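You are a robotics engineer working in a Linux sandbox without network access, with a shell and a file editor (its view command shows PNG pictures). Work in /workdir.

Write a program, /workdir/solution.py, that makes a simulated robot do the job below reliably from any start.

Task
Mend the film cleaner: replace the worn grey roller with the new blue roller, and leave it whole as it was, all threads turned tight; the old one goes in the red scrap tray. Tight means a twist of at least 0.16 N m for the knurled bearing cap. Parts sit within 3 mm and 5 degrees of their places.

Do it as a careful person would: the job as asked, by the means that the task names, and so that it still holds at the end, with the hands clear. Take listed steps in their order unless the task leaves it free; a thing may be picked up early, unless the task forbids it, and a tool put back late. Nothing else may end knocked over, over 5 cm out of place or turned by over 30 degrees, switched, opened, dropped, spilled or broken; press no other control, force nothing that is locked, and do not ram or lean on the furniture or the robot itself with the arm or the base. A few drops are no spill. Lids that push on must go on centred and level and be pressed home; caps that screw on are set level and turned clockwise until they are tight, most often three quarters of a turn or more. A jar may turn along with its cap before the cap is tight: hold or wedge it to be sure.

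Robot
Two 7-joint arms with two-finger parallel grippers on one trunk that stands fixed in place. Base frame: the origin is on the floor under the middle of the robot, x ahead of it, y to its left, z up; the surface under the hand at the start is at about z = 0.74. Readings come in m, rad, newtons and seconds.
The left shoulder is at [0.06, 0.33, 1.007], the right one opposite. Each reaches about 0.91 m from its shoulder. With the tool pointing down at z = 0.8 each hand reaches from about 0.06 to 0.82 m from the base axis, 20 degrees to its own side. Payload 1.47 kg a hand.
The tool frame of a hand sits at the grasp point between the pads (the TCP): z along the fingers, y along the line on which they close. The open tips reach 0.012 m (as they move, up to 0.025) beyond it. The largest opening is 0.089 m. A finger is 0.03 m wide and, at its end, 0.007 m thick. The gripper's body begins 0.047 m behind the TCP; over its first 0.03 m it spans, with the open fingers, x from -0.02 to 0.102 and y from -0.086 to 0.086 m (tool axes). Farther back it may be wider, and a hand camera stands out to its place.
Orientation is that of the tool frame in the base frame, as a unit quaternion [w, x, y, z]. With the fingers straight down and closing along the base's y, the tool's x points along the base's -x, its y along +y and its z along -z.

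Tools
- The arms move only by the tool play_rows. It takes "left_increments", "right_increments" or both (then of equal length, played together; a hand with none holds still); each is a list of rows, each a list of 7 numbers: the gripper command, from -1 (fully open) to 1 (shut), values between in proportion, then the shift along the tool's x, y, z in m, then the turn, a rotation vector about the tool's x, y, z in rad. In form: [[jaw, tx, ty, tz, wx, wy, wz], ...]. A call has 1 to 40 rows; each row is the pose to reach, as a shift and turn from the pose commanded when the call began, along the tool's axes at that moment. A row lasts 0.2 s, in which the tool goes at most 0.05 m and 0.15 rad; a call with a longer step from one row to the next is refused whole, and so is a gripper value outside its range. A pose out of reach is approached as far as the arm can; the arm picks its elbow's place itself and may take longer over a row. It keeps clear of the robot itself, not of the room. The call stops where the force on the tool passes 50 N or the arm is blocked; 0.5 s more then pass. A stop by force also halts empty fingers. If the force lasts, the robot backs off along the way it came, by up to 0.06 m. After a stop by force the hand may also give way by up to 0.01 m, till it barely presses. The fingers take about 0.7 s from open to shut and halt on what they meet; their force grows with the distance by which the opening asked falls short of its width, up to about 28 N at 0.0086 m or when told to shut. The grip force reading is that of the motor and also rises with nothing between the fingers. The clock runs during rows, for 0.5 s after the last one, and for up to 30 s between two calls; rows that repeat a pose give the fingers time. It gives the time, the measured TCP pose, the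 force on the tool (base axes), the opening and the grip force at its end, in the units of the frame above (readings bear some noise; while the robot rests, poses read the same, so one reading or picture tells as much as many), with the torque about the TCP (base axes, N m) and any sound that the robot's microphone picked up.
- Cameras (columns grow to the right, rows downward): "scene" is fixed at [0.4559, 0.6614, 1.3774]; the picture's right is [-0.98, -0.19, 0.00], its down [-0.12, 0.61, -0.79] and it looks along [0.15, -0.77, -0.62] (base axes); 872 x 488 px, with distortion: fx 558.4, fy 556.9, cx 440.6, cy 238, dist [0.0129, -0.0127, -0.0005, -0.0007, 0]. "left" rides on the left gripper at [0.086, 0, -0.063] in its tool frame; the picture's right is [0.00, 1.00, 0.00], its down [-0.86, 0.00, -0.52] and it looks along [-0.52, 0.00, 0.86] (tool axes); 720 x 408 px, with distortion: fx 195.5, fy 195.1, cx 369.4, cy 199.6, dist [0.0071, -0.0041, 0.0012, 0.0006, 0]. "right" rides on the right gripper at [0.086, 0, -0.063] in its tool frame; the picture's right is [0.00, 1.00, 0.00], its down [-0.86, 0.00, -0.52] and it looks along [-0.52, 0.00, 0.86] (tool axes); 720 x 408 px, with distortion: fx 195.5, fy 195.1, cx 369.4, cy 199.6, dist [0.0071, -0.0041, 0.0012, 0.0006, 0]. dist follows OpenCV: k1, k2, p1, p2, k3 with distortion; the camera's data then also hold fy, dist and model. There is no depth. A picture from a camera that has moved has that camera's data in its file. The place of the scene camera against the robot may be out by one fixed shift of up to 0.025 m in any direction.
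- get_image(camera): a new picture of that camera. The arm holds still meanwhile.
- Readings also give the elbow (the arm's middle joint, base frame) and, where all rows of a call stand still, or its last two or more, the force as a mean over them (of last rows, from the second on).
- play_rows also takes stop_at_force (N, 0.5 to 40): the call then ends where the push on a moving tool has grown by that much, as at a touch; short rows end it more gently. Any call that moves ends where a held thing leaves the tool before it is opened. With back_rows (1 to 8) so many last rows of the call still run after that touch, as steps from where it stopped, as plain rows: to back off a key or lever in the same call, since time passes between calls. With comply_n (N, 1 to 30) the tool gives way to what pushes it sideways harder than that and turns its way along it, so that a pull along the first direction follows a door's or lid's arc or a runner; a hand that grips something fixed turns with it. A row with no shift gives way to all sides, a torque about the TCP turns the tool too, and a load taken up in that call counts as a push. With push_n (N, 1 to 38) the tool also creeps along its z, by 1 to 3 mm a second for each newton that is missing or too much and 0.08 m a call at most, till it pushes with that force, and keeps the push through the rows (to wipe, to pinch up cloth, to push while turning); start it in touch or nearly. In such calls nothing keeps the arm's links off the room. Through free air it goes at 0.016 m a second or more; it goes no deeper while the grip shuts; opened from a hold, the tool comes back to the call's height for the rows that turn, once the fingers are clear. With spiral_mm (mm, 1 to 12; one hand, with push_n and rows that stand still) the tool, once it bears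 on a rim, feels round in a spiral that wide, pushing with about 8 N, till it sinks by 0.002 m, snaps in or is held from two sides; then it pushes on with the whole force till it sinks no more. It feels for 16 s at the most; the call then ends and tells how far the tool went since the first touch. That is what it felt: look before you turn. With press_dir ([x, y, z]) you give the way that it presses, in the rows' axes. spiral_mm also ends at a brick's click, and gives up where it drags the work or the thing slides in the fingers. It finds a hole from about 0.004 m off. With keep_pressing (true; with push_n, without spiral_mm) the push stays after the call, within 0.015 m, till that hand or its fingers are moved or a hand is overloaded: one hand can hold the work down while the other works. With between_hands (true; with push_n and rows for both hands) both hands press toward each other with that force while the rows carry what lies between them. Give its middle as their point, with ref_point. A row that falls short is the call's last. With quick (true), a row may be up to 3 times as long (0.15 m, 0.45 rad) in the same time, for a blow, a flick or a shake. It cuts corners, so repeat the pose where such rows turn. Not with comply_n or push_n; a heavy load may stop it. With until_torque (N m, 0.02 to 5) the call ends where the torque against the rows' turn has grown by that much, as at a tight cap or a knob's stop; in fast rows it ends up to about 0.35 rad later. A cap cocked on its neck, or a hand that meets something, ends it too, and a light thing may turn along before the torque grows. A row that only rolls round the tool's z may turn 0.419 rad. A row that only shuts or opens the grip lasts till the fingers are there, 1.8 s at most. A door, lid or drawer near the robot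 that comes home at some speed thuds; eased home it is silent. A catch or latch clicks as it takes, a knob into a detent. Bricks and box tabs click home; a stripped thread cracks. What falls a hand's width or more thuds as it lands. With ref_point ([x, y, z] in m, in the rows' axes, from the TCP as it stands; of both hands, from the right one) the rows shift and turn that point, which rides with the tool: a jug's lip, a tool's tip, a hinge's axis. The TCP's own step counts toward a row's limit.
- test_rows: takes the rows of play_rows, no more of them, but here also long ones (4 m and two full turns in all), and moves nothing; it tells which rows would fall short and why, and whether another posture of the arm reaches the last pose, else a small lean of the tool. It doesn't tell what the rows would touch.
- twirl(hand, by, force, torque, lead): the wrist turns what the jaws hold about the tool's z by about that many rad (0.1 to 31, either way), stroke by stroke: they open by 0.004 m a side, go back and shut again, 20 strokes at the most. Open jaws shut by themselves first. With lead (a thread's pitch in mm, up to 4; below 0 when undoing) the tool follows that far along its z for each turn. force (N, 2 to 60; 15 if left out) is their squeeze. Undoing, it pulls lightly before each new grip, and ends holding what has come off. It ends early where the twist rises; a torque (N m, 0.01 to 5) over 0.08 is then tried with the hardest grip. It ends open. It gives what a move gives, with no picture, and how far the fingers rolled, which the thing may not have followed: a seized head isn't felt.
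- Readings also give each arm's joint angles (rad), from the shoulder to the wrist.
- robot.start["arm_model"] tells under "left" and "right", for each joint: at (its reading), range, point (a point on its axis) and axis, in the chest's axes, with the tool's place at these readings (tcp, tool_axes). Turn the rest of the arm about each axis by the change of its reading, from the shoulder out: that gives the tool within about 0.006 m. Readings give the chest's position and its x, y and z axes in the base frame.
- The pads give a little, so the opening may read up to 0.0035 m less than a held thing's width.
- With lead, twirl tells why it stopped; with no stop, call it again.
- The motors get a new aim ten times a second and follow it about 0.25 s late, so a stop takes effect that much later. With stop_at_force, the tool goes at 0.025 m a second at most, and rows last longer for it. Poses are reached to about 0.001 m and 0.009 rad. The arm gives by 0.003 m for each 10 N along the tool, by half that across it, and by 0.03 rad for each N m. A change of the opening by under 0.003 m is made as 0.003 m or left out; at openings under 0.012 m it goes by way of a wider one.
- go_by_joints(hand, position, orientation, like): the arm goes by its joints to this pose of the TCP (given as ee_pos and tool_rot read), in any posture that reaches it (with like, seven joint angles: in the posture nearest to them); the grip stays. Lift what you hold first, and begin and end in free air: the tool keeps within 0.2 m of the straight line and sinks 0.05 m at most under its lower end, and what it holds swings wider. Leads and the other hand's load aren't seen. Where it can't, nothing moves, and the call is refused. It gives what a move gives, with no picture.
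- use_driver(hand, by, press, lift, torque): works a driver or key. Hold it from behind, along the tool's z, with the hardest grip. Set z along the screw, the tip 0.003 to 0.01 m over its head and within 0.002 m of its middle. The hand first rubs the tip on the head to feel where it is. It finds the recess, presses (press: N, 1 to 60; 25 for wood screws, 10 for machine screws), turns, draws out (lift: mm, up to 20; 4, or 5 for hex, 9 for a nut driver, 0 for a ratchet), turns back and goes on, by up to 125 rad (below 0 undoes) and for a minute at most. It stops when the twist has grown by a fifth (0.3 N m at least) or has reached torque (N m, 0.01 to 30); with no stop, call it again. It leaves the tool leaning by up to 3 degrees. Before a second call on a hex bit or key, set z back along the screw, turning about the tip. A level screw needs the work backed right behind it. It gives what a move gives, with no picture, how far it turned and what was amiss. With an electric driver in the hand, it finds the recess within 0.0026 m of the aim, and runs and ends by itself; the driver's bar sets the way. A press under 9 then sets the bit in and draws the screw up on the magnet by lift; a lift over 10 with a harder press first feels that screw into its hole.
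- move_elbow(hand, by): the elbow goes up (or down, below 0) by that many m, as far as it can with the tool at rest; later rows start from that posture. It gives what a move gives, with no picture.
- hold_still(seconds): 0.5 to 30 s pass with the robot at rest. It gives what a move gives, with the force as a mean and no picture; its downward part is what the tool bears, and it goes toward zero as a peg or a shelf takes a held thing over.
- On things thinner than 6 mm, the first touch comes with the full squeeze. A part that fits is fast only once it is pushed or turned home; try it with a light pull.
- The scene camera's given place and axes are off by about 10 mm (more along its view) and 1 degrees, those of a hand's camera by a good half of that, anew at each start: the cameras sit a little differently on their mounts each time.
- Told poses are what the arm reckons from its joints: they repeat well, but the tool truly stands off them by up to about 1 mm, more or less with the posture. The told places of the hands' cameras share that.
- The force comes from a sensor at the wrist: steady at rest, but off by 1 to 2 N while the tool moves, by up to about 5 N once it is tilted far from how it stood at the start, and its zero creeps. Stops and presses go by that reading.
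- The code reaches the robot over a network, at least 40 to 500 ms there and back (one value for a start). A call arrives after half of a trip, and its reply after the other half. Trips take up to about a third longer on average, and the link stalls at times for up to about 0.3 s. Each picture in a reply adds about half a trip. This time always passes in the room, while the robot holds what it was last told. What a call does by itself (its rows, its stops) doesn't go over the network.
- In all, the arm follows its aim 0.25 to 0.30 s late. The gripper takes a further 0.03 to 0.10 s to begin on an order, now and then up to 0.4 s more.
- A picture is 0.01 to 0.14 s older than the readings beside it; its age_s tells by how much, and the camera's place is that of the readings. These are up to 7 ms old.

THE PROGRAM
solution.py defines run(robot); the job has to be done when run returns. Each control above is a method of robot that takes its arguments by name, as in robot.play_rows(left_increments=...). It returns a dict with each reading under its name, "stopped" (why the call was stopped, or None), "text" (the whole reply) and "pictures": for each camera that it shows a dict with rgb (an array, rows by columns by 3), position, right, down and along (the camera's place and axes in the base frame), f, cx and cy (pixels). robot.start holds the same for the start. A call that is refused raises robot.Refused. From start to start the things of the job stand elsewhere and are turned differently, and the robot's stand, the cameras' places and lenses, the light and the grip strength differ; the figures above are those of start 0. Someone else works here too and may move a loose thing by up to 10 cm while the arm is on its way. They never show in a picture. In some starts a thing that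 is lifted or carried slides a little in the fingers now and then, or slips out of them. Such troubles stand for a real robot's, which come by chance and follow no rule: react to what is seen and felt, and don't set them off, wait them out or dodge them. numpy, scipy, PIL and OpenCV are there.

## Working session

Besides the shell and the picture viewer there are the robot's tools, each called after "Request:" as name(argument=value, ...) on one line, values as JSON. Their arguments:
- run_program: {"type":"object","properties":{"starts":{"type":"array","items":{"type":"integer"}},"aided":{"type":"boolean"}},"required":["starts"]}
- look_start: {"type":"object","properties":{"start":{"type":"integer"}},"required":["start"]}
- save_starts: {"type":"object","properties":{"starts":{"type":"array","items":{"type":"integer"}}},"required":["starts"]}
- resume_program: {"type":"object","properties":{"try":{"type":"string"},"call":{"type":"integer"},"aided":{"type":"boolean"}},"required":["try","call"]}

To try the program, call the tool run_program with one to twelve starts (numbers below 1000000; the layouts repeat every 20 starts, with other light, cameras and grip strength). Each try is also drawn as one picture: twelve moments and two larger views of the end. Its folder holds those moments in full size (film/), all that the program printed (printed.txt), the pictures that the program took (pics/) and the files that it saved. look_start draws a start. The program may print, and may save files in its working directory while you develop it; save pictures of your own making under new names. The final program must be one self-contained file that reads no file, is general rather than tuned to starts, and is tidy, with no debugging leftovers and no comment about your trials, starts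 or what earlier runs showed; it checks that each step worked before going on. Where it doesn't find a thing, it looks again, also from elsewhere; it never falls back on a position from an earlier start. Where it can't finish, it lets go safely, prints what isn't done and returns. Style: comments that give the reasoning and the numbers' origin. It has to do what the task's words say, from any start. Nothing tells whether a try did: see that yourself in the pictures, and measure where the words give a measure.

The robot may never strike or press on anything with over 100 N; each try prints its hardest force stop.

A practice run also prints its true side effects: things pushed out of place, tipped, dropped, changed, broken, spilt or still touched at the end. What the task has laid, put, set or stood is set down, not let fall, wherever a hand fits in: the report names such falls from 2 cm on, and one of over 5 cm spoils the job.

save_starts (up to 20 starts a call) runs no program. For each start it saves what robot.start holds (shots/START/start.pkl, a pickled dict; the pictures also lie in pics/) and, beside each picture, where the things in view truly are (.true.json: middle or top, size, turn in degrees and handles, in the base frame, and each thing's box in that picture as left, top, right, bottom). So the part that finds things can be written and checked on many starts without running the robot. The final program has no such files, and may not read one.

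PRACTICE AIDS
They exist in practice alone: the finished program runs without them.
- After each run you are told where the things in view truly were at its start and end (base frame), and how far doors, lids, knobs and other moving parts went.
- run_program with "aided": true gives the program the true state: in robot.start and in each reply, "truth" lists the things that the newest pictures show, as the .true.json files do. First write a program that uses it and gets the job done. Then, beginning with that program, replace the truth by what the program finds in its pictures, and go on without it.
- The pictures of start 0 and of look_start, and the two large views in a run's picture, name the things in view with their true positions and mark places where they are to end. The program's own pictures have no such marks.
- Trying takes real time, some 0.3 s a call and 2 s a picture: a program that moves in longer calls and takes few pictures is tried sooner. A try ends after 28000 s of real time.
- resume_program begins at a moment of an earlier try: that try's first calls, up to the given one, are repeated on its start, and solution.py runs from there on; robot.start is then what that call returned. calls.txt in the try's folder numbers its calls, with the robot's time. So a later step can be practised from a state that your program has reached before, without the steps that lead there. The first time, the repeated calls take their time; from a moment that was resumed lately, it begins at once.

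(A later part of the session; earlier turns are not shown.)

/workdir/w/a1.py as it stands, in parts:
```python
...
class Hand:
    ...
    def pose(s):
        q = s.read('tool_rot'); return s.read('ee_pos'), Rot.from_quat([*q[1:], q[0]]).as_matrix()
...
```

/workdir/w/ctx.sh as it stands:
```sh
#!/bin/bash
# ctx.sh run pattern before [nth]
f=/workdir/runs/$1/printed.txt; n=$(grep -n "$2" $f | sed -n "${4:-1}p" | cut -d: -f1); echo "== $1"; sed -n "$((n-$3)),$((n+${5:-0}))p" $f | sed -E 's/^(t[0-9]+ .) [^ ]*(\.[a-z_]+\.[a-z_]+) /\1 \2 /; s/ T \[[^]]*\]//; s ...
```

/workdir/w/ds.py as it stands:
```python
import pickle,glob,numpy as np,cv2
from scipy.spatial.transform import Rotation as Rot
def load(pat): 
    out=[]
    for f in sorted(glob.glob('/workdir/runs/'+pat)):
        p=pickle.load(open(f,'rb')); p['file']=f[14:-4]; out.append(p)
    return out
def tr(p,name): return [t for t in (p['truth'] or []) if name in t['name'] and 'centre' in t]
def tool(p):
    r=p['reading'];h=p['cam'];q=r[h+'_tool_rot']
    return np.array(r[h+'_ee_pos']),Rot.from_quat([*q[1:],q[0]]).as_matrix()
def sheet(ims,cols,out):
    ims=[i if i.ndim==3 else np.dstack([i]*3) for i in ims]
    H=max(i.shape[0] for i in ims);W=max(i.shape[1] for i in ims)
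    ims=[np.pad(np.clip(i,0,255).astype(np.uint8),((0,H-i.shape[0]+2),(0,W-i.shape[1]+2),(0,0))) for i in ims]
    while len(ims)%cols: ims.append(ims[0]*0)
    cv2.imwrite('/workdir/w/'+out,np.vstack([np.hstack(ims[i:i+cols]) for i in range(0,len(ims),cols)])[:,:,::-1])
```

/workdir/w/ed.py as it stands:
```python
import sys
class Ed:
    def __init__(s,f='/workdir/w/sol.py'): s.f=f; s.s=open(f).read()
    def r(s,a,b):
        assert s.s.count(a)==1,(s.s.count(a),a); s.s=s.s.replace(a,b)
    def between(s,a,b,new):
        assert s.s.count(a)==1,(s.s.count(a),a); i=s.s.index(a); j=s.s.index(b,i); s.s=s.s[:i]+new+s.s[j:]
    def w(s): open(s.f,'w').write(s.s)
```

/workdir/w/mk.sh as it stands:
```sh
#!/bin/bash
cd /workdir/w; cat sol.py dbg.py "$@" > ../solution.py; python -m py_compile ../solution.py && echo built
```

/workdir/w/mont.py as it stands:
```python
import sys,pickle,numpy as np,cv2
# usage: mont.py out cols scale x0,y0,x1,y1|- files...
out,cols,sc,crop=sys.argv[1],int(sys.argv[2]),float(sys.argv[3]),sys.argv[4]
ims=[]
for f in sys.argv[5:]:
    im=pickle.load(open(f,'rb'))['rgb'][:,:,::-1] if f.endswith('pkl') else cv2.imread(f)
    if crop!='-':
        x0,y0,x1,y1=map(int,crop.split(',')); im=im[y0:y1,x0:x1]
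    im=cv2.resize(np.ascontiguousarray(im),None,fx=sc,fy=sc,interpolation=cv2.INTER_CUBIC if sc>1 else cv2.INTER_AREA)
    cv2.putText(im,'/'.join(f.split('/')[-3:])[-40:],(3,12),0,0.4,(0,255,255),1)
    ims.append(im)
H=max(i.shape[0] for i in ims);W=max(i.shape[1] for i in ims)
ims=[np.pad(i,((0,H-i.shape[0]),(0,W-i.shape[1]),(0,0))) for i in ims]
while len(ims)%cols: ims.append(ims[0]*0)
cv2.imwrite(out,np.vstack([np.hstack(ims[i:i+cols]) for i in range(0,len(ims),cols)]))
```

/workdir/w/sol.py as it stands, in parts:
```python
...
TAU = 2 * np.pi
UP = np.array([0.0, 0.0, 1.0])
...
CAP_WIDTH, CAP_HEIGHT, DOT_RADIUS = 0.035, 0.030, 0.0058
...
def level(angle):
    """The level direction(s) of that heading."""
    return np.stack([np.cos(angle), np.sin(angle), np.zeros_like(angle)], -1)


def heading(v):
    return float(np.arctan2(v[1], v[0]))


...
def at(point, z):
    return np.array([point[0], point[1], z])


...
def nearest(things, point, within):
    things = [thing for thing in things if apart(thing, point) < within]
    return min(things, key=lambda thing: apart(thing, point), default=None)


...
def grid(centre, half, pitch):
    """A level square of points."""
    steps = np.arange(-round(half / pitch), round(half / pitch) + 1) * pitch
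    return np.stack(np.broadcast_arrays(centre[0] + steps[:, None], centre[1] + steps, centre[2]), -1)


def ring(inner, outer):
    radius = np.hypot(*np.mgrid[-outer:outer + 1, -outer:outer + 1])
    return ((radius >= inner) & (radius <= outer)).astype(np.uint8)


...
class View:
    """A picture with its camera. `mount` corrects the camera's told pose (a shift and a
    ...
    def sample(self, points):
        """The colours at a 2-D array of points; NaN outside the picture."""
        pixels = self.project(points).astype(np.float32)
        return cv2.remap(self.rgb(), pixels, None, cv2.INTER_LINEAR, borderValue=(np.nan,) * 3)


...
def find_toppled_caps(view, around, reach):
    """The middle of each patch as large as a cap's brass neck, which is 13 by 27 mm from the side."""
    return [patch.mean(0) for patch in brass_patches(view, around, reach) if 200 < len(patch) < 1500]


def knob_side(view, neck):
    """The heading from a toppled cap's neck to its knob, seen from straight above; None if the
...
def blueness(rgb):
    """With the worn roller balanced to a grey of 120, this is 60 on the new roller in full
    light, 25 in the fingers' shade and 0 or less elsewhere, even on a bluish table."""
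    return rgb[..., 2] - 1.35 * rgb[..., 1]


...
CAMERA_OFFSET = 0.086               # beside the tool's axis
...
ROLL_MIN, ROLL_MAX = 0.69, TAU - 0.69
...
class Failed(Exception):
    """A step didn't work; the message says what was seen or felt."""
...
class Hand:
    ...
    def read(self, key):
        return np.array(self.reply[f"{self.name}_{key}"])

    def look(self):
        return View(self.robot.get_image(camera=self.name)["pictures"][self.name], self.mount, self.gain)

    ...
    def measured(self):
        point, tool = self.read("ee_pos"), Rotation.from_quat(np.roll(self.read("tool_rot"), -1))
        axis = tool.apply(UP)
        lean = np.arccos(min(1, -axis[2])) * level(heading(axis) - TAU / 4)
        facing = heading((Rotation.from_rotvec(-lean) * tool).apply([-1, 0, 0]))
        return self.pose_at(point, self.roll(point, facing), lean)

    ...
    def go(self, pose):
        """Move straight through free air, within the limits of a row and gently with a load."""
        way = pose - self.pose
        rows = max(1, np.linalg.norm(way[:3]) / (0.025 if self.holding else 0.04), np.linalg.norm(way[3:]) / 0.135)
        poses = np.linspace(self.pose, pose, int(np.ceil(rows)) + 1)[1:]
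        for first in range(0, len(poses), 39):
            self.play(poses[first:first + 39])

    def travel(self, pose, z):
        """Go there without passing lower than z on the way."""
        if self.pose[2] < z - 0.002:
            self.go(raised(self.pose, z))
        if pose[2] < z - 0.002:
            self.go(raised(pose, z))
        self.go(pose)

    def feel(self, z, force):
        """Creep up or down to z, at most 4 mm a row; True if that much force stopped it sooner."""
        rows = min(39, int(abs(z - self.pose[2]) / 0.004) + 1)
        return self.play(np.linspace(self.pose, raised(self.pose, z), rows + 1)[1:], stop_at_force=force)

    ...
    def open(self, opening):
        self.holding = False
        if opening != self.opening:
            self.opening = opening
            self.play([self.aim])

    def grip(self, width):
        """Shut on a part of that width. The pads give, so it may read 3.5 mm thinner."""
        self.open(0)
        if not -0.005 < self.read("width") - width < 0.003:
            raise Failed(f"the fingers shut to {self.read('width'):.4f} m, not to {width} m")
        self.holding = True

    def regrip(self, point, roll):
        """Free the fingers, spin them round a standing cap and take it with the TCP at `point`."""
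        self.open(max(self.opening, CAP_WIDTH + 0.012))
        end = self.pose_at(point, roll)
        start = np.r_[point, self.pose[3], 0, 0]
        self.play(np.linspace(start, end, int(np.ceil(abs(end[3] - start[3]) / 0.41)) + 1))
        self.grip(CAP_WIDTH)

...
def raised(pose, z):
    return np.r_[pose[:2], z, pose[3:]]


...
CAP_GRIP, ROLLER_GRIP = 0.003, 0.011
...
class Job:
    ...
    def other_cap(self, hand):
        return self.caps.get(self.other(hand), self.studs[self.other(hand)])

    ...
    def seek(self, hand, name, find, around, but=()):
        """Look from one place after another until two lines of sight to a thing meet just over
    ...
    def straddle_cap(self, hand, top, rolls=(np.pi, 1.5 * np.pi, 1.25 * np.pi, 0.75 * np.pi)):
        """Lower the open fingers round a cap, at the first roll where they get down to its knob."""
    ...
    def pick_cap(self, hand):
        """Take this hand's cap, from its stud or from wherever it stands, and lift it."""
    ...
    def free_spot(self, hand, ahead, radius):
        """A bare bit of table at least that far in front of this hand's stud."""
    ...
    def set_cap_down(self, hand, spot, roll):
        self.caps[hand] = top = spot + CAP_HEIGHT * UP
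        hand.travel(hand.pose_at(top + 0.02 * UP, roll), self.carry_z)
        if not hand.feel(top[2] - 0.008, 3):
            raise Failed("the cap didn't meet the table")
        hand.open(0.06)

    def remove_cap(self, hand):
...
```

View /workdir/w/m.png

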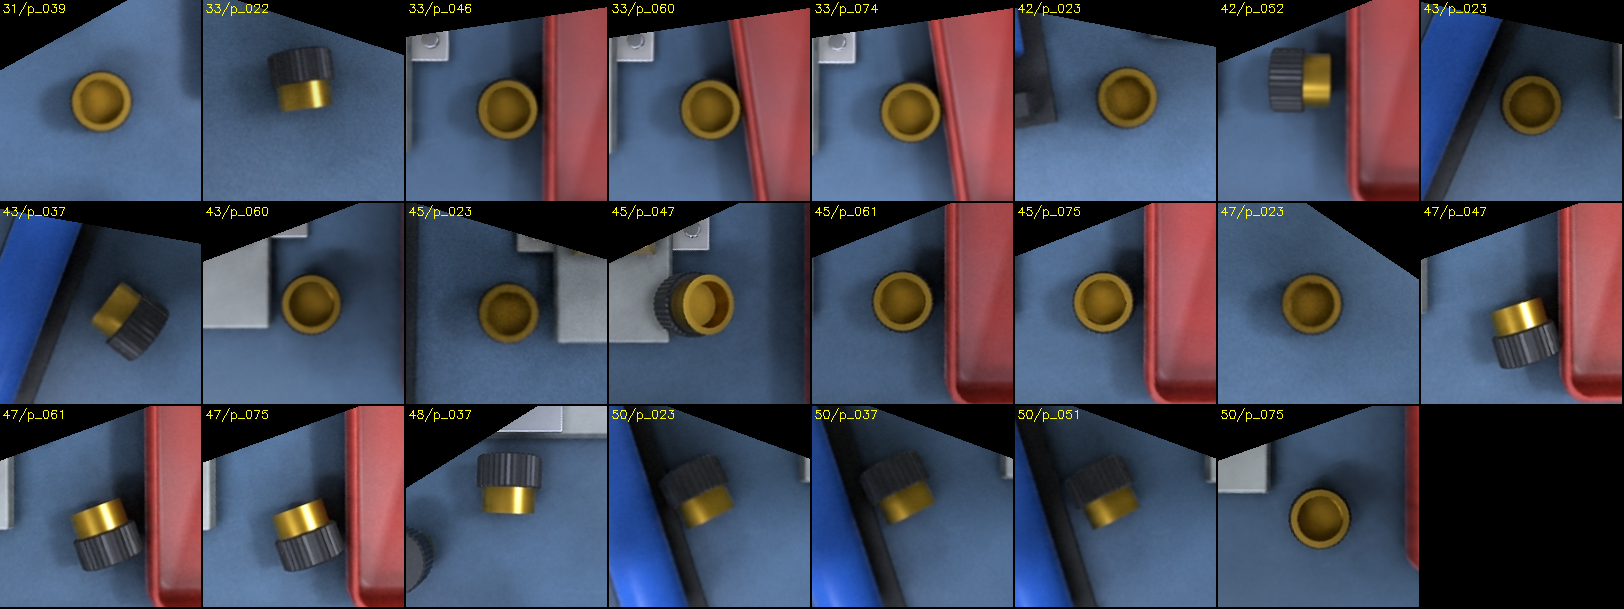

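```bash
cd /workdir/w; cat > e7.py <<'E'
from ed import Ed
e=Ed()
e.r('''    labels, count = ndimage.label(ndimage.binary_opening((g > 1.25 * b) & (r < 2 * g), ring(0, 2)))
''','''    brass = ndimage.binary_opening((g > 1.2 * b) & (r < 2 * g), ring(0, 2))
    labels, count = ndimage.label(ndimage.binary_closing(brass, ring(0, 3)))       # across a highlight
''')
e.r('''def measure_blue_roller(view, guess):''','''def finger_room(view, cap, facing):
    """The share of bare, bluish table where the open fingers would come down beside a cap."""
    places = [cap + side * 0.03 * level(facing + TAU / 4) for side in (-1, 1)]
    rgb = view.sample(np.vstack([grid(place, 0.012, 0.002) for place in places]))
    return np.mean((rgb[..., 2] > 1.3 * rgb[..., 0]) & (blueness(rgb) < 10))


def measure_blue_roller(view, guess):''')
e.between('    def grip(self, width):','    def regrip','''    def grip(self, *widths):
        """Shut on a part of one of these widths. The pads give, so it may read 3.5 mm thinner."""
        self.open(0)
        if not min(widths) - 0.005 < self.read("width") < max(widths) + 0.003:
            raise Failed(f"the fingers shut to {self.read('width'):.4f} m, not to {max(widths)} m")
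        self.holding = True

''')
e.between('    def straddle_cap(','        upright = hand','''    def straddle_cap(self, hand, top, rolls=(np.pi, 1.5 * np.pi)):
        """Lower the open fingers round a cap, at the first roll where they get down to its knob."""
        hand.open(0.054)
        for roll in rolls:
            hand.go(hand.pose_at(at(top, hand.pose[2]), roll))
            if not hand.feel(top[2] + CAP_GRIP, 6):
                return
            if hand.pose[2] < top[2] + CAP_GRIP + 0.004:    # the tips stand on something low
                return hand.go(raised(hand.pose, hand.pose[2] + 0.004))
            hand.go(raised(hand.pose, self.clear_z))
        raise Failed("the fingers land on something beside the cap")

    def look_down_on_cap(self, hand, near):
        """A view from straight over a toppled cap, the middle of its top, and its knob's side."""
        beside = near - CAMERA_OFFSET * level(heading(near - hand.shoulder))
        hand.travel(hand.pose_at(at(beside, self.clear_z), np.pi), self.clear_z)
        view = hand.look()
        neck = nearest(find_toppled_caps(view, near, 0.05), near, 0.03)
        if neck is None:
            raise Failed("no toppled cap lies under the camera")
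        knob = knob_side(view, neck)
        return view, neck if knob is None else neck + 0.009 * level(knob), knob

    def stand_cap_up(self, hand):
        """Take a toppled cap to an open spot and turn it upright, a quarter turn at a time."""
        spot = self.free_spot(hand, 0.22, 0.06)
        brass = [*self.studs.values(), self.other_cap(hand)]
        cap = self.seek(hand, "cap", find_toppled_caps, at(self.caps[hand], self.table + CAP_HEIGHT), brass)
        view, cap, knob = self.look_down_on_cap(hand, at(cap, max(cap[2] + 0.003, self.table + CAP_HEIGHT)))
        # It tends to roll up against something, so it is first taken wherever the fingers fit in.
        facings = np.arange(8) * np.pi / 8 if knob is None else (knob, knob + TAU / 4)
        facings = sorted(facings, key=partial(finger_room, view, cap), reverse=True)
        self.straddle_cap(hand, cap, [hand.either_roll(cap, facing) for facing in facings[:3]])
        hand.grip(CAP_HEIGHT, CAP_WIDTH)
        self.set_cap_down(hand, spot, np.pi)
        # The hand will tip over towards its own side, so a lying cap's neck has to point that way.
        roll = np.pi - 1.4 * hand.side
        view, cap, knob = self.look_down_on_cap(hand, self.caps[hand])
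        self.straddle_cap(hand, cap, [roll if knob is None else hand.either_roll(cap, knob)])
        hand.grip(CAP_WIDTH)
        faces_knob = knob is not None and np.cos(hand.pose[3] - knob) > 0
        self.set_cap_down(hand, spot, (roll + np.pi * faces_knob) % TAU, hand.pose[2] + 0.015)
''')
e.r('''    def set_cap_down(self, hand, spot, roll):
        self.caps[hand] = top = spot + CAP_HEIGHT * UP
        hand.travel(hand.pose_at(top + 0.02 * UP, roll), self.carry_z)''','''    def set_cap_down(self, hand, spot, roll, by_z):
        self.caps[hand] = top = spot + CAP_HEIGHT * UP
        hand.travel(hand.pose_at(top + 0.02 * UP, roll), by_z)''')
e.r("self.set_cap_down(hand, spot, np.pi)","self.set_cap_down(hand, spot, np.pi, self.carry_z)")
e.r("self.set_cap_down(hand, spot, hand.roll(hand.pose, hand.pose[3]))","self.set_cap_down(hand, spot, hand.roll(hand.pose, hand.pose[3]), self.carry_z)")
e.r('''    def pose_at(self''','''    def either_roll(self, point, facing):
        """The roll for that facing if the wrist allows it, else for the opposite one."""
        roll = self.roll(point, facing)
        return roll if ROLL_MIN < roll < ROLL_MAX else (roll + np.pi) % TAU

    def pose_at(self''')
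e.r('''        """The pose that has a level rod `depth` beyond the TCP. The camera faces as asked if the
        wrist allows it, else the opposite way; far out, the hand leans round the rod to reach it."""
        roll = self.roll(centre, facing)
        if not ROLL_MIN < roll < ROLL_MAX:
            roll = (roll + np.pi) % TAU
''','''        """The pose that has a level rod `depth` beyond the TCP and the camera facing along it.
        Far out, the hand leans round the rod to reach it."""
        roll = self.either_roll(centre, facing)
''')
e.r("hand.regrip(cap + CAP_GRIP * UP, 1.5 * np.pi)","hand.regrip(at(cap, hand.measured()[2]), 1.5 * np.pi)")
e.w()
E
python e7.py; cat > t16.py <<'E'
from ds import *
from sol import *
import sys
ims=[]
for p in load(sys.argv[1]+'_*/p_*stand_cap_up.pkl')+load(sys.argv[1]+'_*/p_*look_down_on_cap.pkl'):
    v=View(p,p['mount'],p['gain']); cap=nearest(find_toppled_caps(v,at(v.eye,0.771),0.05),v.eye,0.03)
    if cap is None: cap=at(v.eye,0.771); k=None
    else: k=knob_side(v,cap)
    if k is not None: cap=cap+0.009*level(k)
    fs=np.arange(8)*np.pi/8 if k is None else (k,k+TAU/4)
    f=max(fs,key=partial(finger_room,v,cap))
    im=np.ascontiguousarray(np.clip(np.nan_to_num(v.sample(grid(cap,0.05,0.0007)))[::-1,::-1],0,255).astype(np.uint8))
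    px=lambda d:(int(71-d[1]/0.0007),int(71-d[0]/0.0007))
    for s in (-1,1): cv2.line(im,px(s*0.03*level(f+TAU/4)+0.012*level(f)),px(s*0.03*level(f+TAU/4)-0.012*level(f)),(0,255,0),6)
    if k is not None: cv2.line(im,px([0,0]),px(0.015*level(k)),(255,0,255),1)
    cv2.putText(im,p['file'][9:17],(2,12),0,0.4,(255,255,0),1)
    ims.append(im)
sheet(ims,10,'m.png')
E
python t16.py '01[12]'
```

```text
(no output)
```

View /workdir/w/m.png

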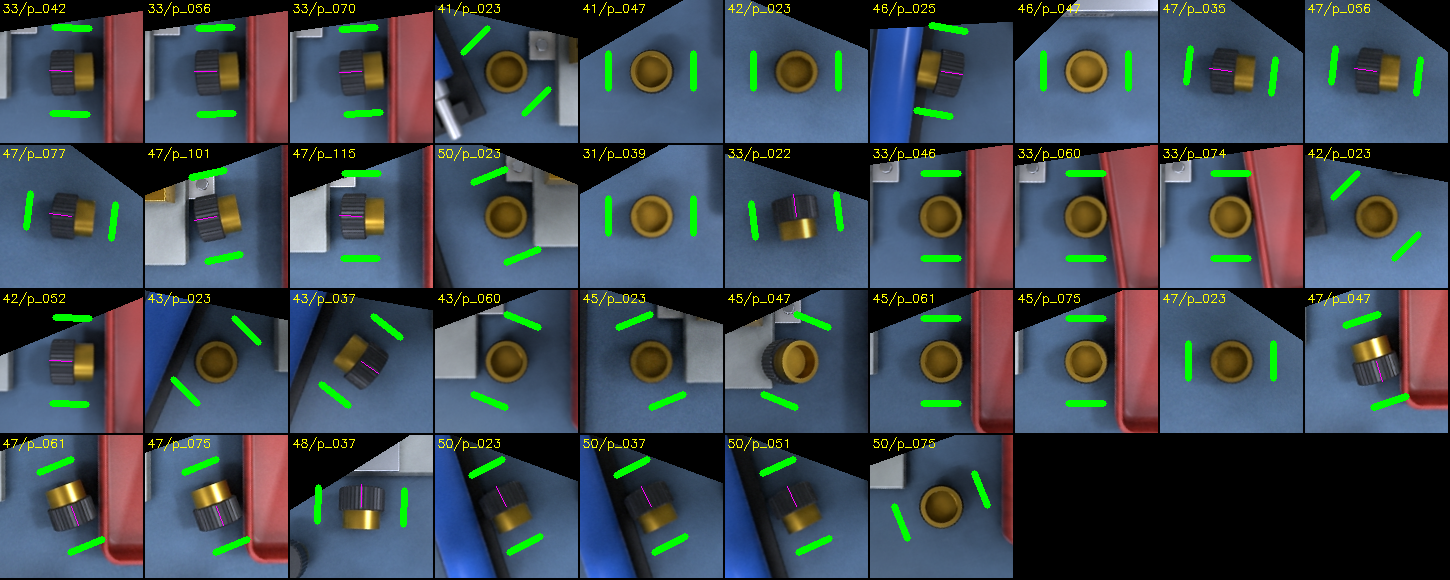

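```bash
cd /workdir/w; cat > e7.py <<'E'
from ed import Ed
e=Ed()
e.r("facings = np.arange(8) * np.pi / 8 if knob is None else (knob, knob + TAU / 4)","facings = (knob or 0) + np.radians([0, 90, 25, 115, -25, 65])")
e.r("hand.travel(hand.pose_at(at(beside, self.clear_z), np.pi), self.clear_z)","hand.travel(hand.pose_at(beside + 0.13 * UP, np.pi), self.clear_z)")
e.w()
E
python e7.py
cat > inj1.py <<'E'
_P = 'remove_cap.set_cap_down.travel.go'
FAULTS = {0: [('l', 'refit_cap.pick_cap.go', 1), ('r', 'scrap_grey_roller.go', 0.4)],
 1: [('r', 'scrap_grey_roller.go', 0.25), ('l', 'start_cap.travel.go', 0.5)],
 2: [('r', 'scrap_grey_roller.go', 0.6), ('l', 'start_cap.travel.go', 1), ('r', 'refit_cap.pick_cap.go', 1)],
 3: [('r', 'scrap_grey_roller.go', 1), ('l', 'start_cap.travel.go', 0.85), ('l', 'fit_blue_roller.go', 1)],
 5: [('r', _P, 0.4), ('r', 'scrap_grey_roller.go', 0.8)],
 6: [('r', 'start_cap.travel.go', 0.7), ('l', 'fit_blue_roller.go', 0.75)],
 7: [('r', _P, 0.15), ('r', 'scrap_grey_roller.go', 0.35)],
 13: [('r', _P, 0.4), ('l', 'fit_blue_roller.go', 0.5)],
 14: [('l', 'start_cap.travel.go', 0.65), ('r', 'start_cap.travel.go', 0.8)],
 15: [('l', 'fit_blue_roller.go', 0.3), ('r', 'start_cap.travel.go', 0.5)],
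 18: [('l', 'fit_blue_roller.go', 0.92), ('r', 'scrap_grey_roller.go', 0.5)],
 19: [('l', 'start_cap.travel.go', 0.3), ('r', 'scrap_grey_roller.go', 0.18)]}
E
./mk.sh inj0.py inj1.py
cat > caprep.sh <<'E'
for d in $(ls -dv /workdir/runs/$1_*); do echo == $(basename $d); grep -h '^##\|KNOB\|Error' $d/printed.txt | sed "s/Trying to [a-z]* the //; s/'name': 'knurled bearing cap', //; s/'size'.*'yaw'/yaw/; s/, 'foot.*//; s/knurled bearing //; s/remove_cap.set_cap_down.travel.go//; s/.*slipped out.*/SLIP/; s/## The \(.\)[a-z]* cap is tight: /\1 /; s/## The film cleaner is mended./OK/; s/ turns,//; s/ N m\.//; s/ *KNOB.*centre'/K/; s/## //" | cut -c1-90 | tr '\n' '|'; echo; done
E
```

```text
built
```

Request:
run_program(starts=[40,41,42,43,45,46,47,33,34,35,38,39], aided=true)

```text
start 40: the program ran to its end; ended at 807 s after 394 calls; force stops 0; side effects: none; picture: runs/013_start40/film.png
truly, at the start (base frame, m): new blue roller middle [0.609, 0.217, 0.764], turned -33.0 degrees; knurled bearing cap middle [0.58, 0.09, 0.794], turned -90.0 degrees; knurled bearing cap middle [0.58, -0.12, 0.794], turned -90.0 degrees; worn grey roller middle [0.58, -0.015, 0.773], turned -90.0 degrees; red scrap tray top [0.61, -0.27, 0.744], turned 180.0 degrees; red scrap tray middle [0.61, -0.27, 0.754], turned 180.0 degrees; roller rest middle [0.609, 0.218, 0.753], turned -33.0 degrees
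truly, at the end (base frame, m): new blue roller middle [0.58, -0.015, 0.773], turned 90.0 degrees; knurled bearing cap middle [0.58, 0.09, 0.794], turned -157.0 degrees; knurled bearing cap middle [0.58, -0.12, 0.794], turned 7.0 degrees; worn grey roller middle [0.613, -0.275, 0.76], turned 0.0 degrees; red scrap tray top [0.611, -0.271, 0.744], turned 180.0 degrees; red scrap tray middle [0.611, -0.271, 0.754], turned 180.0 degrees; roller rest middle [0.608, 0.219, 0.753], turned -33.0 degrees

start 41: the program ran to its end; ended at 368 s after 194 calls; force stops 0; side effects: none; picture: runs/013_start41/film.png
truly, at the start (base frame, m): new blue roller middle [0.618, 0.289, 0.764], turned 24.0 degrees; knurled bearing cap middle [0.58, 0.14, 0.794], turned -90.0 degrees; knurled bearing cap middle [0.58, -0.07, 0.794], turned -90.0 degrees; worn grey roller middle [0.58, 0.035, 0.773], turned -90.0 degrees; red scrap tray top [0.61, -0.22, 0.744], turned 180.0 degrees; red scrap tray middle [0.61, -0.22, 0.754], turned 180.0 degrees
truly, at the end (base frame, m): new blue roller middle [0.618, 0.289, 0.764], turned 24.0 degrees; knurled bearing cap middle [0.449, 0.105, 0.755], turned -57.0 degrees; worn grey roller middle [0.785, -0.022, 0.756], turned -87.0 degrees; roller rest middle [0.618, 0.29, 0.753], turned 24.0 degrees; red scrap tray middle [0.61, -0.22, 0.754], turned 180.0 degrees

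start 42: the program ran to its end; ended at 458 s after 206 calls; force stops 0; side effects: none; picture: runs/013_start42/film.png
truly, at the start (base frame, m): new blue roller middle [0.675, 0.31, 0.764], turned 9.0 degrees; knurled bearing cap middle [0.68, 0.19, 0.794], turned -90.0 degrees; knurled bearing cap middle [0.68, -0.02, 0.794], turned -90.0 degrees; worn grey roller middle [0.68, 0.085, 0.773], turned -90.0 degrees; red scrap tray top [0.71, -0.17, 0.744], turned 180.0 degrees; roller rest middle [0.674, 0.311, 0.753], turned 9.0 degrees; red scrap tray middle [0.71, -0.17, 0.754], turned 180.0 degrees
truly, at the end (base frame, m): new blue roller middle [0.675, 0.31, 0.764], turned 9.0 degrees; knurled bearing cap middle [0.549, 0.154, 0.755], turned -53.0 degrees; knurled bearing cap middle [0.55, 0.02, 0.755], turned -37.0 degrees; worn grey roller middle [0.797, -0.08, 0.774], turned -91.0 degrees; red scrap tray top [0.71, -0.171, 0.744], turned 180.0 degrees; roller rest middle [0.674, 0.311, 0.753], turned 9.0 degrees; red scrap tray middle [0.71, -0.171, 0.754], turned 180.0 degrees

start 43: the program ran to its end; ended at 648 s after 380 calls; force stops 0; side effects: fc cap0 on the floor; picture: runs/013_start43/film.png
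truly, at the start (base frame, m): new blue roller middle [0.612, 0.27, 0.764], turned -24.0 degrees; knurled bearing cap middle [0.68, 0.14, 0.794], turned -90.0 degrees; knurled bearing cap middle [0.68, -0.07, 0.794], turned -90.0 degrees; worn grey roller middle [0.68, 0.035, 0.773], turned -90.0 degrees; red scrap tray top [0.71, -0.22, 0.744], turned 180.0 degrees; roller rest middle [0.613, 0.271, 0.753], turned -24.0 degrees; red scrap tray middle [0.71, -0.22, 0.754], turned 180.0 degrees
truly, at the end (base frame, m): new blue roller middle [0.68, 0.036, 0.773], turned 90.0 degrees; knurled bearing cap middle [0.228, -0.617, 0.015], turned 95.0 degrees; knurled bearing cap middle [0.55, -0.031, 0.755], turned -38.0 degrees; worn grey roller middle [0.712, -0.223, 0.76], turned 0.0 degrees; red scrap tray top [0.71, -0.22, 0.744], turned 180.0 degrees; roller rest middle [0.612, 0.27, 0.753], turned -24.0 degrees; red scrap tray middle [0.71, -0.22, 0.754], turned 180.0 degrees

start 45: the program ran to its end; ended at 954 s after 392 calls; force stops 0; side effects: none; picture: runs/013_start45/film.png
truly, at the start (base frame, m): new blue roller middle [0.49, 0.27, 0.764], turned -1.0 degrees; knurled bearing cap middle [0.58, 0.14, 0.794], turned -90.0 degrees; knurled bearing cap middle [0.58, -0.07, 0.794], turned -90.0 degrees; worn grey roller middle [0.58, 0.035, 0.773], turned -90.0 degrees; red scrap tray top [0.61, -0.22, 0.744], turned 180.0 degrees; roller rest middle [0.49, 0.271, 0.753], turned -1.0 degrees; red scrap tray middle [0.61, -0.22, 0.754], turned 180.0 degrees
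truly, at the end (base frame, m): new blue roller middle [0.58, 0.034, 0.773], turned 90.0 degrees; knurled bearing cap middle [0.58, 0.14, 0.794], turned 15.0 degrees; knurled bearing cap middle [0.58, -0.07, 0.794], turned -23.0 degrees; worn grey roller middle [0.617, -0.217, 0.76], turned 0.0 degrees; red scrap tray top [0.613, -0.22, 0.744], turned -180.0 degrees; roller rest middle [0.49, 0.272, 0.753], turned -1.0 degrees; red scrap tray middle [0.613, -0.22, 0.754], turned -180.0 degrees

start 46: the program ran to its end; ended at 672 s after 353 calls; force stops 0; side effects: none; picture: runs/013_start46/film.png
truly, at the start (base frame, m): new blue roller middle [0.541, 0.387, 0.764], turned -8.0 degrees; knurled bearing cap middle [0.63, 0.24, 0.794], turned -90.0 degrees; knurled bearing cap middle [0.63, 0.03, 0.794], turned -90.0 degrees; worn grey roller middle [0.63, 0.135, 0.773], turned -90.0 degrees; red scrap tray top [0.66, -0.12, 0.744], turned 180.0 degrees; red scrap tray middle [0.66, -0.12, 0.754], turned 180.0 degrees; roller rest middle [0.541, 0.389, 0.753], turned -8.0 degrees
truly, at the end (base frame, m): new blue roller middle [0.63, 0.135, 0.773], turned 90.0 degrees; knurled bearing cap middle [0.63, 0.24, 0.794], turned 10.0 degrees; knurled bearing cap middle [0.63, 0.03, 0.794], turned 62.0 degrees; worn grey roller middle [0.66, -0.123, 0.76], turned 0.0 degrees; red scrap tray top [0.66, -0.12, 0.744], turned 180.0 degrees; roller rest middle [0.541, 0.389, 0.753], turned -8.0 degrees; red scrap tray middle [0.66, -0.12, 0.754], turned 180.0 degrees; leaflet middle [0.881, 0.214, 0.873], turned -106.0 degrees

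start 47: the program ran to its end; ended at 716 s after 353 calls; force stops 0; side effects: none; picture: runs/013_start47/film.png
truly, at the start (base frame, m): new blue roller middle [0.636, 0.309, 0.764], turned -12.0 degrees; knurled bearing cap middle [0.63, 0.14, 0.794], turned -90.0 degrees; knurled bearing cap middle [0.63, -0.07, 0.794], turned -90.0 degrees; worn grey roller middle [0.63, 0.035, 0.773], turned -90.0 degrees; red scrap tray top [0.66, -0.22, 0.744], turned 180.0 degrees; red scrap tray middle [0.66, -0.22, 0.754], turned 180.0 degrees; roller rest middle [0.636, 0.31, 0.753], turned -12.0 degrees
truly, at the end (base frame, m): new blue roller middle [0.63, 0.035, 0.773], turned 90.0 degrees; knurled bearing cap middle [0.63, 0.14, 0.794], turned 11.0 degrees; knurled bearing cap middle [0.63, -0.07, 0.794], turned 117.0 degrees; worn grey roller middle [0.663, -0.221, 0.76], turned -1.0 degrees; red scrap tray top [0.66, -0.221, 0.744], turned 180.0 degrees; roller rest middle [0.636, 0.31, 0.753], turned -12.0 degrees; red scrap tray middle [0.66, -0.221, 0.754], turned 180.0 degrees

start 33: the program ran to its end; ended at 710 s after 344 calls; force stops 0; side effects: none; picture: runs/013_start33/film.png
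truly, at the start (base frame, m): new blue roller middle [0.633, 0.189, 0.764], turned 32.0 degrees; knurled bearing cap middle [0.63, 0.04, 0.794], turned -90.0 degrees; knurled bearing cap middle [0.63, -0.17, 0.794], turned -90.0 degrees; worn grey roller middle [0.63, -0.065, 0.773], turned -90.0 degrees; red scrap tray top [0.66, -0.32, 0.744], turned 180.0 degrees; red scrap tray middle [0.66, -0.32, 0.754], turned 180.0 degrees; roller rest middle [0.633, 0.191, 0.753], turned 32.0 degrees
truly, at the end (base frame, m): new blue roller middle [0.567, 0.098, 0.759], turned 61.0 degrees; knurled bearing cap middle [0.482, 0.013, 0.755], turned -52.0 degrees; knurled bearing cap middle [0.5, -0.128, 0.755], turned -129.0 degrees; worn grey roller middle [0.66, -0.324, 0.76], turned 0.0 degrees; red scrap tray top [0.66, -0.321, 0.744], turned -179.0 degrees; red scrap tray middle [0.66, -0.321, 0.754], turned -179.0 degrees; roller rest middle [0.63, 0.194, 0.753], turned 31.0 degrees

start 34: the program ran to its end; ended at 640 s after 370 calls; force stops 0; side effects: fc cap1 is still touched; picture: runs/013_start34/film.png
truly, at the start (base frame, m): new blue roller middle [0.485, 0.228, 0.764], turned -3.0 degrees; knurled bearing cap middle [0.58, 0.09, 0.794], turned -90.0 degrees; knurled bearing cap middle [0.58, -0.12, 0.794], turned -90.0 degrees; worn grey roller middle [0.58, -0.015, 0.773], turned -90.0 degrees; red scrap tray top [0.61, -0.27, 0.744], turned 180.0 degrees; roller rest middle [0.485, 0.229, 0.753], turned -3.0 degrees; red scrap tray middle [0.61, -0.27, 0.754], turned 180.0 degrees
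truly, at the end (base frame, m): new blue roller middle [0.58, -0.015, 0.773], turned 90.0 degrees; knurled bearing cap middle [0.58, 0.09, 0.794], turned 42.0 degrees; knurled bearing cap middle [0.17, -0.195, 0.754], turned 0.0 degrees; worn grey roller middle [0.609, -0.274, 0.76], turned 0.0 degrees; red scrap tray top [0.61, -0.27, 0.744], turned -180.0 degrees; red scrap tray middle [0.61, -0.27, 0.754], turned -180.0 degrees; roller rest middle [0.486, 0.23, 0.753], turned -3.0 degrees

start 35: the program ran to its end; ended at 440 s after 211 calls; force stops 0; side effects: none; picture: runs/013_start35/film.png
truly, at the start (base frame, m): new blue roller middle [0.605, 0.278, 0.764], turned -11.0 degrees; knurled bearing cap middle [0.63, 0.19, 0.794], turned -90.0 degrees; knurled bearing cap middle [0.63, -0.02, 0.794], turned -90.0 degrees; worn grey roller middle [0.63, 0.085, 0.773], turned -90.0 degrees; red scrap tray top [0.66, -0.17, 0.744], turned 180.0 degrees; roller rest middle [0.606, 0.28, 0.753], turned -11.0 degrees; red scrap tray middle [0.66, -0.17, 0.754], turned 180.0 degrees
truly, at the end (base frame, m): new blue roller middle [0.616, 0.243, 0.762], turned 11.0 degrees; knurled bearing cap middle [0.498, 0.158, 0.755], turned -54.0 degrees; knurled bearing cap middle [0.5, 0.02, 0.755], turned -36.0 degrees; worn grey roller middle [0.659, -0.173, 0.76], turned 0.0 degrees; roller rest middle [0.611, 0.278, 0.753], turned -10.0 degrees; red scrap tray middle [0.66, -0.17, 0.754], turned 180.0 degrees

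start 38: the program ran to its end; ended at 451 s after 189 calls; force stops 0; side effects: none; picture: runs/013_start38/film.png
truly, at the start (base frame, m): new blue roller middle [0.485, 0.358, 0.764], turned 30.0 degrees; knurled bearing cap middle [0.58, 0.24, 0.794], turned -90.0 degrees; knurled bearing cap middle [0.58, 0.03, 0.794], turned -90.0 degrees; worn grey roller middle [0.58, 0.135, 0.773], turned -90.0 degrees; red scrap tray top [0.61, -0.12, 0.744], turned 180.0 degrees; roller rest middle [0.484, 0.359, 0.753], turned 30.0 degrees; red scrap tray middle [0.61, -0.12, 0.754], turned 180.0 degrees; leaflet middle [0.808, 0.193, 0.873], turned -83.0 degrees
truly, at the end (base frame, m): new blue roller middle [0.485, 0.358, 0.764], turned 30.0 degrees; knurled bearing cap middle [0.448, 0.205, 0.755], turned -54.0 degrees; knurled bearing cap middle [0.45, 0.069, 0.755], turned -36.0 degrees; worn grey roller middle [0.707, -0.025, 0.773], turned -96.0 degrees; red scrap tray top [0.61, -0.122, 0.744], turned 180.0 degrees; roller rest middle [0.484, 0.359, 0.753], turned 30.0 degrees; leaflet middle [0.808, 0.193, 0.873], turned -83.0 degrees; red scrap tray middle [0.61, -0.122, 0.754], turned 180.0 degrees

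start 39: the program ran to its end; ended at 743 s after 381 calls; force stops 0; side effects: none; picture: runs/013_start39/film.png
truly, at the start (base frame, m): new blue roller middle [0.521, 0.209, 0.764], turned 20.0 degrees; knurled bearing cap middle [0.58, 0.09, 0.794], turned -90.0 degrees; knurled bearing cap middle [0.58, -0.12, 0.794], turned -90.0 degrees; worn grey roller middle [0.58, -0.015, 0.773], turned -90.0 degrees; red scrap tray top [0.61, -0.27, 0.744], turned 180.0 degrees; roller rest middle [0.52, 0.21, 0.753], turned 20.0 degrees; red scrap tray middle [0.61, -0.27, 0.754], turned 180.0 degrees; leaflet middle [0.786, 0.114, 0.873], turned -92.0 degrees
truly, at the end (base frame, m): new blue roller middle [0.58, -0.015, 0.773], turned 90.0 degrees; knurled bearing cap middle [0.58, 0.09, 0.794], turned -154.0 degrees; knurled bearing cap middle [0.58, -0.12, 0.794], turned 12.0 degrees; worn grey roller middle [0.612, -0.274, 0.76], turned 0.0 degrees; red scrap tray top [0.61, -0.271, 0.744], turned 180.0 degrees; red scrap tray middle [0.61, -0.271, 0.754], turned 180.0 degrees; roller rest middle [0.52, 0.212, 0.753], turned 20.0 degrees
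```

```bash
cd /workdir/w; bash caprep.sh 013
```

```text
== 013_start33
INJECT r  0.4|SLIP|K: [0.583, -0.242, 0.758], yaw: -19.0, 'tilt': 90|right cap off: the fingers shut to 0.0400 m, not to 0.035 m.|K: [0.569, -0.237, 0.758], yaw: 162.0, 'tilt': 90|K: [0.411, -0.13, 0.758], yaw: -59.0, 'tilt': 90|INJECT l fit_blue_roller.go 0.5|SLIP|blue roller: the fingers shut to 0.0251 m, not to 0.032 m.|blue roller: the fingers shut to 0.0243 m, not to 0.032 m.|blue roller: the fingers shut to 0.0205 m, not to 0.032 m.|Not done: fit the blue roller; screw the left cap tight; screw the right cap tight.|
== 013_start34
INJECT l start_cap.travel.go 0.65|SLIP|l 3.0 0.27|INJECT r start_cap.travel.go 0.8|SLIP|right cap tight: the cap is nowhere to be seen.|right cap tight: the cap is nowhere to be seen.|right cap tight: the cap is nowhere to be seen.|Not done: screw the right cap tight.|
== 013_start35
INJECT l fit_blue_roller.go 0.3|SLIP|blue roller: the fingers shut to 0.0268 m, not to 0.032 m.|blue roller: the fingers shut to 0.0268 m, not to 0.032 m.|blue roller: the fingers shut to 0.0000 m, not to 0.032 m.|Not done: fit the blue roller; screw the left cap tight; screw the right cap tight.|
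== 013_start38
INJECT r scrap_grey_roller.go 0.5|SLIP|grey roller in the tray: the grey roller is nowhere to be seen.|grey roller in the tray: the grey roller is nowhere to be seen.|grey roller in the tray: the grey roller is nowhere to be seen.|Not done: lay the grey roller in the tray; fit the blue roller; screw the left cap tight; |
== 013_start39
INJECT r scrap_grey_roller.go 0.18|SLIP|grey roller in the tray: the grey roller isn't seen in the tray.|INJECT l start_cap.travel.go 0.3|SLIP|K: [0.449, 0.133, 0.755], yaw: 84.0, 'tilt': 180|    KNOB None []|l 3.0 0.27|r 3.0 0.26|OK|
== 013_start40
INJECT r scrap_grey_roller.go 0.4|SLIP|INJECT l refit_cap.pick_cap.go 1|SLIP|K: [0.384, 0.071, 0.755], yaw: -160.0, 'tilt': 180|SLIP|K: [0.404, 0.13, 0.755], yaw: -177.0, 'tilt': 180|K: [0.36, 0.051, 0.755], yaw: 144.0, 'tilt': 180|l 3.0 0.29|r 3.0 0.30|OK|
== 013_start41
INJECT r scrap_grey_roller.go 0.25|SLIP|grey roller in the tray: the grey roller is nowhere to be seen.|grey roller in the tray: the grey roller is nowhere to be seen.|grey roller in the tray: the grey roller is nowhere to be seen.|Not done: lay the grey roller in the tray; fit the blue roller; screw the left cap tight; |
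== 013_start42
INJECT r scrap_grey_roller.go 0.6|SLIP|grey roller in the tray: the grey roller is nowhere to be seen.|grey roller in the tray: the grey roller is nowhere to be seen.|grey roller in the tray: the place is beyond the right hand's reach.|Not done: lay the grey roller in the tray; fit the blue roller; screw the left cap tight; |
== 013_start43
INJECT r scrap_grey_roller.go 1|SLIP|INJECT l fit_blue_roller.go 1|SLIP|INJECT l start_cap.travel.go 0.85|SLIP|left cap tight: the cap is nowhere to be seen.|left cap tight: the cap is nowhere to be seen.|left cap tight: the cap is nowhere to be seen.|Not done: screw the left cap tight; screw the right cap tight.|
== 013_start45
INJECT r  0.4|SLIP|K: [0.536, -0.142, 0.758], yaw: 2.0, 'tilt': 90|K: [0.364, -0.032, 0.758], yaw: 136.0, 'tilt': 90|INJECT r scrap_grey_roller.go 0.8|SLIP|grey roller in the tray: the grey roller didn't come down on the tray's floor.|l 3.0 0.26|r 3.0 0.29|OK|
== 013_start46
INJECT l fit_blue_roller.go 0.75|SLIP|l 3.0 0.27|INJECT r start_cap.travel.go 0.7|SLIP|K: [0.585, -0.045, 0.758], yaw: 3.0, 'tilt': 90|K: [0.41, 0.071, 0.757], yaw: 139.0, 'tilt': 90|r 3.0 0.27|OK|
== 013_start47
INJECT r  0.15|SLIP|K: [0.522, -0.064, 0.758], yaw: -24.0, 'tilt': 90|K: [0.416, -0.025, 0.758], yaw: 39.0, 'tilt': 90|INJECT r scrap_grey_roller.go 0.35|SLIP|l 3.0 0.27|r 3.0 0.29|OK|
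```

```bash
cd /workdir; w/ctx.sh 013_start33 'shut to 0.0251' 5; w/ctx.sh 013_start35 'shut to 0.0268' 5;  w/ctx.sh 013_start39 "isn't seen in" 6 | cut -c1-200; w/ctx.sh 013_start45 "come down" 3; w/ctx.sh 013_start40 "slipped out" 3 2; a=$(ls runs/013_start33/p_*pick_roller.pkl | sed -n 2p); b=$(ls runs/013_start35/p_*pick_roller.pkl | sed -n 2p); c=$(ls runs/013_start39/p_*scrap_grey_roller.survey.pkl | head -1); d=$(ls runs/013_start38/p_*approach.seek.survey.pkl | head -1); python w/mont.py w/m.png 2 0.8 - $a $b $c $d
```

```text
== 013_start33
t648 l .pick_roller.open [0.5661 0.0982 0.8188 4.2211] e [-0.2 0.2 0. ] [-2 -1 -1] F [-0.3 -0.3 -0.3] w 0.0521 j [-0. 0.5 0.5 1.7] 
t649 l .pick_roller.go [0.5672 0.0991 0.8062 4.2121] e [0.2 0.1 0.5] [ 4 -2 -4] F [-0.1 -0.2 -0.4] w 0.0521 j [0. 0.5 0.5 1.7] 
t651 l .pick_roller.feel [0.568 0.0992 0.7888 4.2139] e [ 1. 0.2 18.1] [6 0 0] F [-0.4 0.2 0.5] w 0.0521 j [0. 0.6 0.5 1.7] the force on the tool changed IH [-1.5 -0.3 29.8] y61 t98 z0.759
t652 l .pick_roller.go [0.567 0.0991 0.793 4.2121] e [ 0. 0.1 -0.8] [ 4 -2 -1] F [-0.1 -0.1 -0.2] w 0.0521 j [0. 0.6 0.5 1.7] IH [-0.9 0.5 34. ] y61 t99 z0.759
t654 l .grip.open [0.5672 0.099 0.793 4.2121] e [ 0.2 -0.1 -0.5] [ 3 -2 -3] F [-0.1 -0.1 -0.3] w 0.0251 j [0. 0.6 0.5 1.7] IH [-1. 0.2 34. ] y61 t98 z0.759
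## Trying to fit the blue roller: the fingers shut to 0.0251 m, not to 0.032 m.
== 013_start35
t380 l .pick_roller.open [0.6124 0.2389 0.813 3.3903] e [ 0.1 -0.2 -0. ] [3 1 1] F [ 0.2 -0.1 0. ] w 0.052 j [0. 0.5 0.2 0.5] 
t381 l .pick_roller.go [0.6163 0.2407 0.8085 3.3903] e [-0.1 0.1 0. ] [-1 2 2] F [ 0.3 -0.2 -0.3] w 0.052 j [0. 0.5 0.2 0.5] 
t384 l .pick_roller.feel [0.6168 0.2408 0.7899 3.3903] e [ 0.4 0.2 16.4] [-1 -8 -1] F [0.3 0.5 1.2] w 0.052 j [0. 0.5 0.2 0.5] the force on the tool changed IH [-0.5 -1.6 27.9] y14 t86 z0.762
t385 l .pick_roller.go [0.6159 0.2407 0.7946 3.3903] e [-0.5 0.1 -0.3] [-1 -6 -1] F [-0.2 -0.1 -0.8] w 0.052 j [0. 0.5 0.2 0.5] IH [ 0.4 -1.4 32.6] y14 t86 z0.762
t387 l .grip.open [0.6162 0.2408 0.7944 3.3883] e [-0. 0.2 -0.4] [-3 0 0] F [-1.3 2.3 -0.8] w 0.0268 j [0. 0.5 0.2 0.5] IH [-0.1 -0.3 32.4] y14 t86 z0.762
## Trying to fit the blue roller: the fingers shut to 0.0268 m, not to 0.032 m.
== 013_start39
t311 r scrap_grey_roller.go [ 0.6098 -0.2716 0.8528 3.1376] e [-0.1 0. 0.3] [-4 2 -2] F [-0.5 0.1 -0.5] w 0.0455 j [0. 0.4 0.1 0.1] 
t313 r .survey.open [ 0.6098 -0.2716 0.8525 3.1376] e [-0. 0. -0.1] [-3 1 -1] F [-0.3 0.2 -0.4] w 0.0889 j [0. 0.4 0.1 0.1] 
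t317 r .travel.go [ 0.5699 -0.2756 0.9595 5.701 ] e [-0.2 0.2 0. ] [ 2 -2 -1] F [-0.3 0. -0.2] w 0.0889 j [-0.3 0.2 0.4 -2.4] 
LOOK 27 scrap_grey_roller.survey
 find_bars red [ 0.6099 -0.2696 0.7675 0. ] err [-0.1 0.4 13.5]
 find_bars grey [ 0.6539 -0.2736 0.7595 0. ] err [ 1.9 -1.6 -6.5]; [ 0.7339 -0.2736 0.7595 0. ]
## Trying to lay the grey roller in the tray: the grey roller isn't seen in the tray.
== 013_start45
t597 r .travel.go [ 0.6084 -0.223 0.8279 3.1376] e [0. 0.1 0.1] [-4 -2 4] F [ 1. -0.2 -3.3] w 0.0315 j [0. 0.5 0.2 0.3] IH [ 2.7 -0. 16.9] y0 t24 z0.811
t598 r .travel.go [ 0.6086 -0.2227 0.8023 3.1376] e [ 0.2 0.4 -0.5] [-4 -2 4] F [ 0.7 0.2 -3.1] w 0.0315 j [0.1 0.5 0.2 0.3] IH [ 2.5 0.3 17.3] y0 t24 z0.785
t601 r scrap_grey_roller.feel [ 0.6083 -0.2228 0.7845 3.1376] e [-0.1 0.3 24.7] [-4 -2 -4] F [ 0.5 0. -2.8] w 0.0315 j [0.1 0.5 0.1 0.3] : the force on the tool changed IH [ 2.6 0.2 17.5] y0 t23 z0.767
## Trying to lay the grey roller in the tray: the grey roller didn't come down on the tray's floor.
== 013_start40
NOW red scrap tray [0.611, -0.271, 0.754] 180.0 0
NOW leaflet [0.869, 0.04, 0.873] -98.0 0
t434 l .pick_cap.go [0.45 0.0551 0.8581 4.0975] e [-0.2 0.2 0. ] [-1 -2 -2] F [-0.3 0.1 -0.1] w 0.0 j [ 0.8 0.2 -0.2 1.5] 
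## Trying to screw the left cap tight: the part slipped out of the fingers.
```

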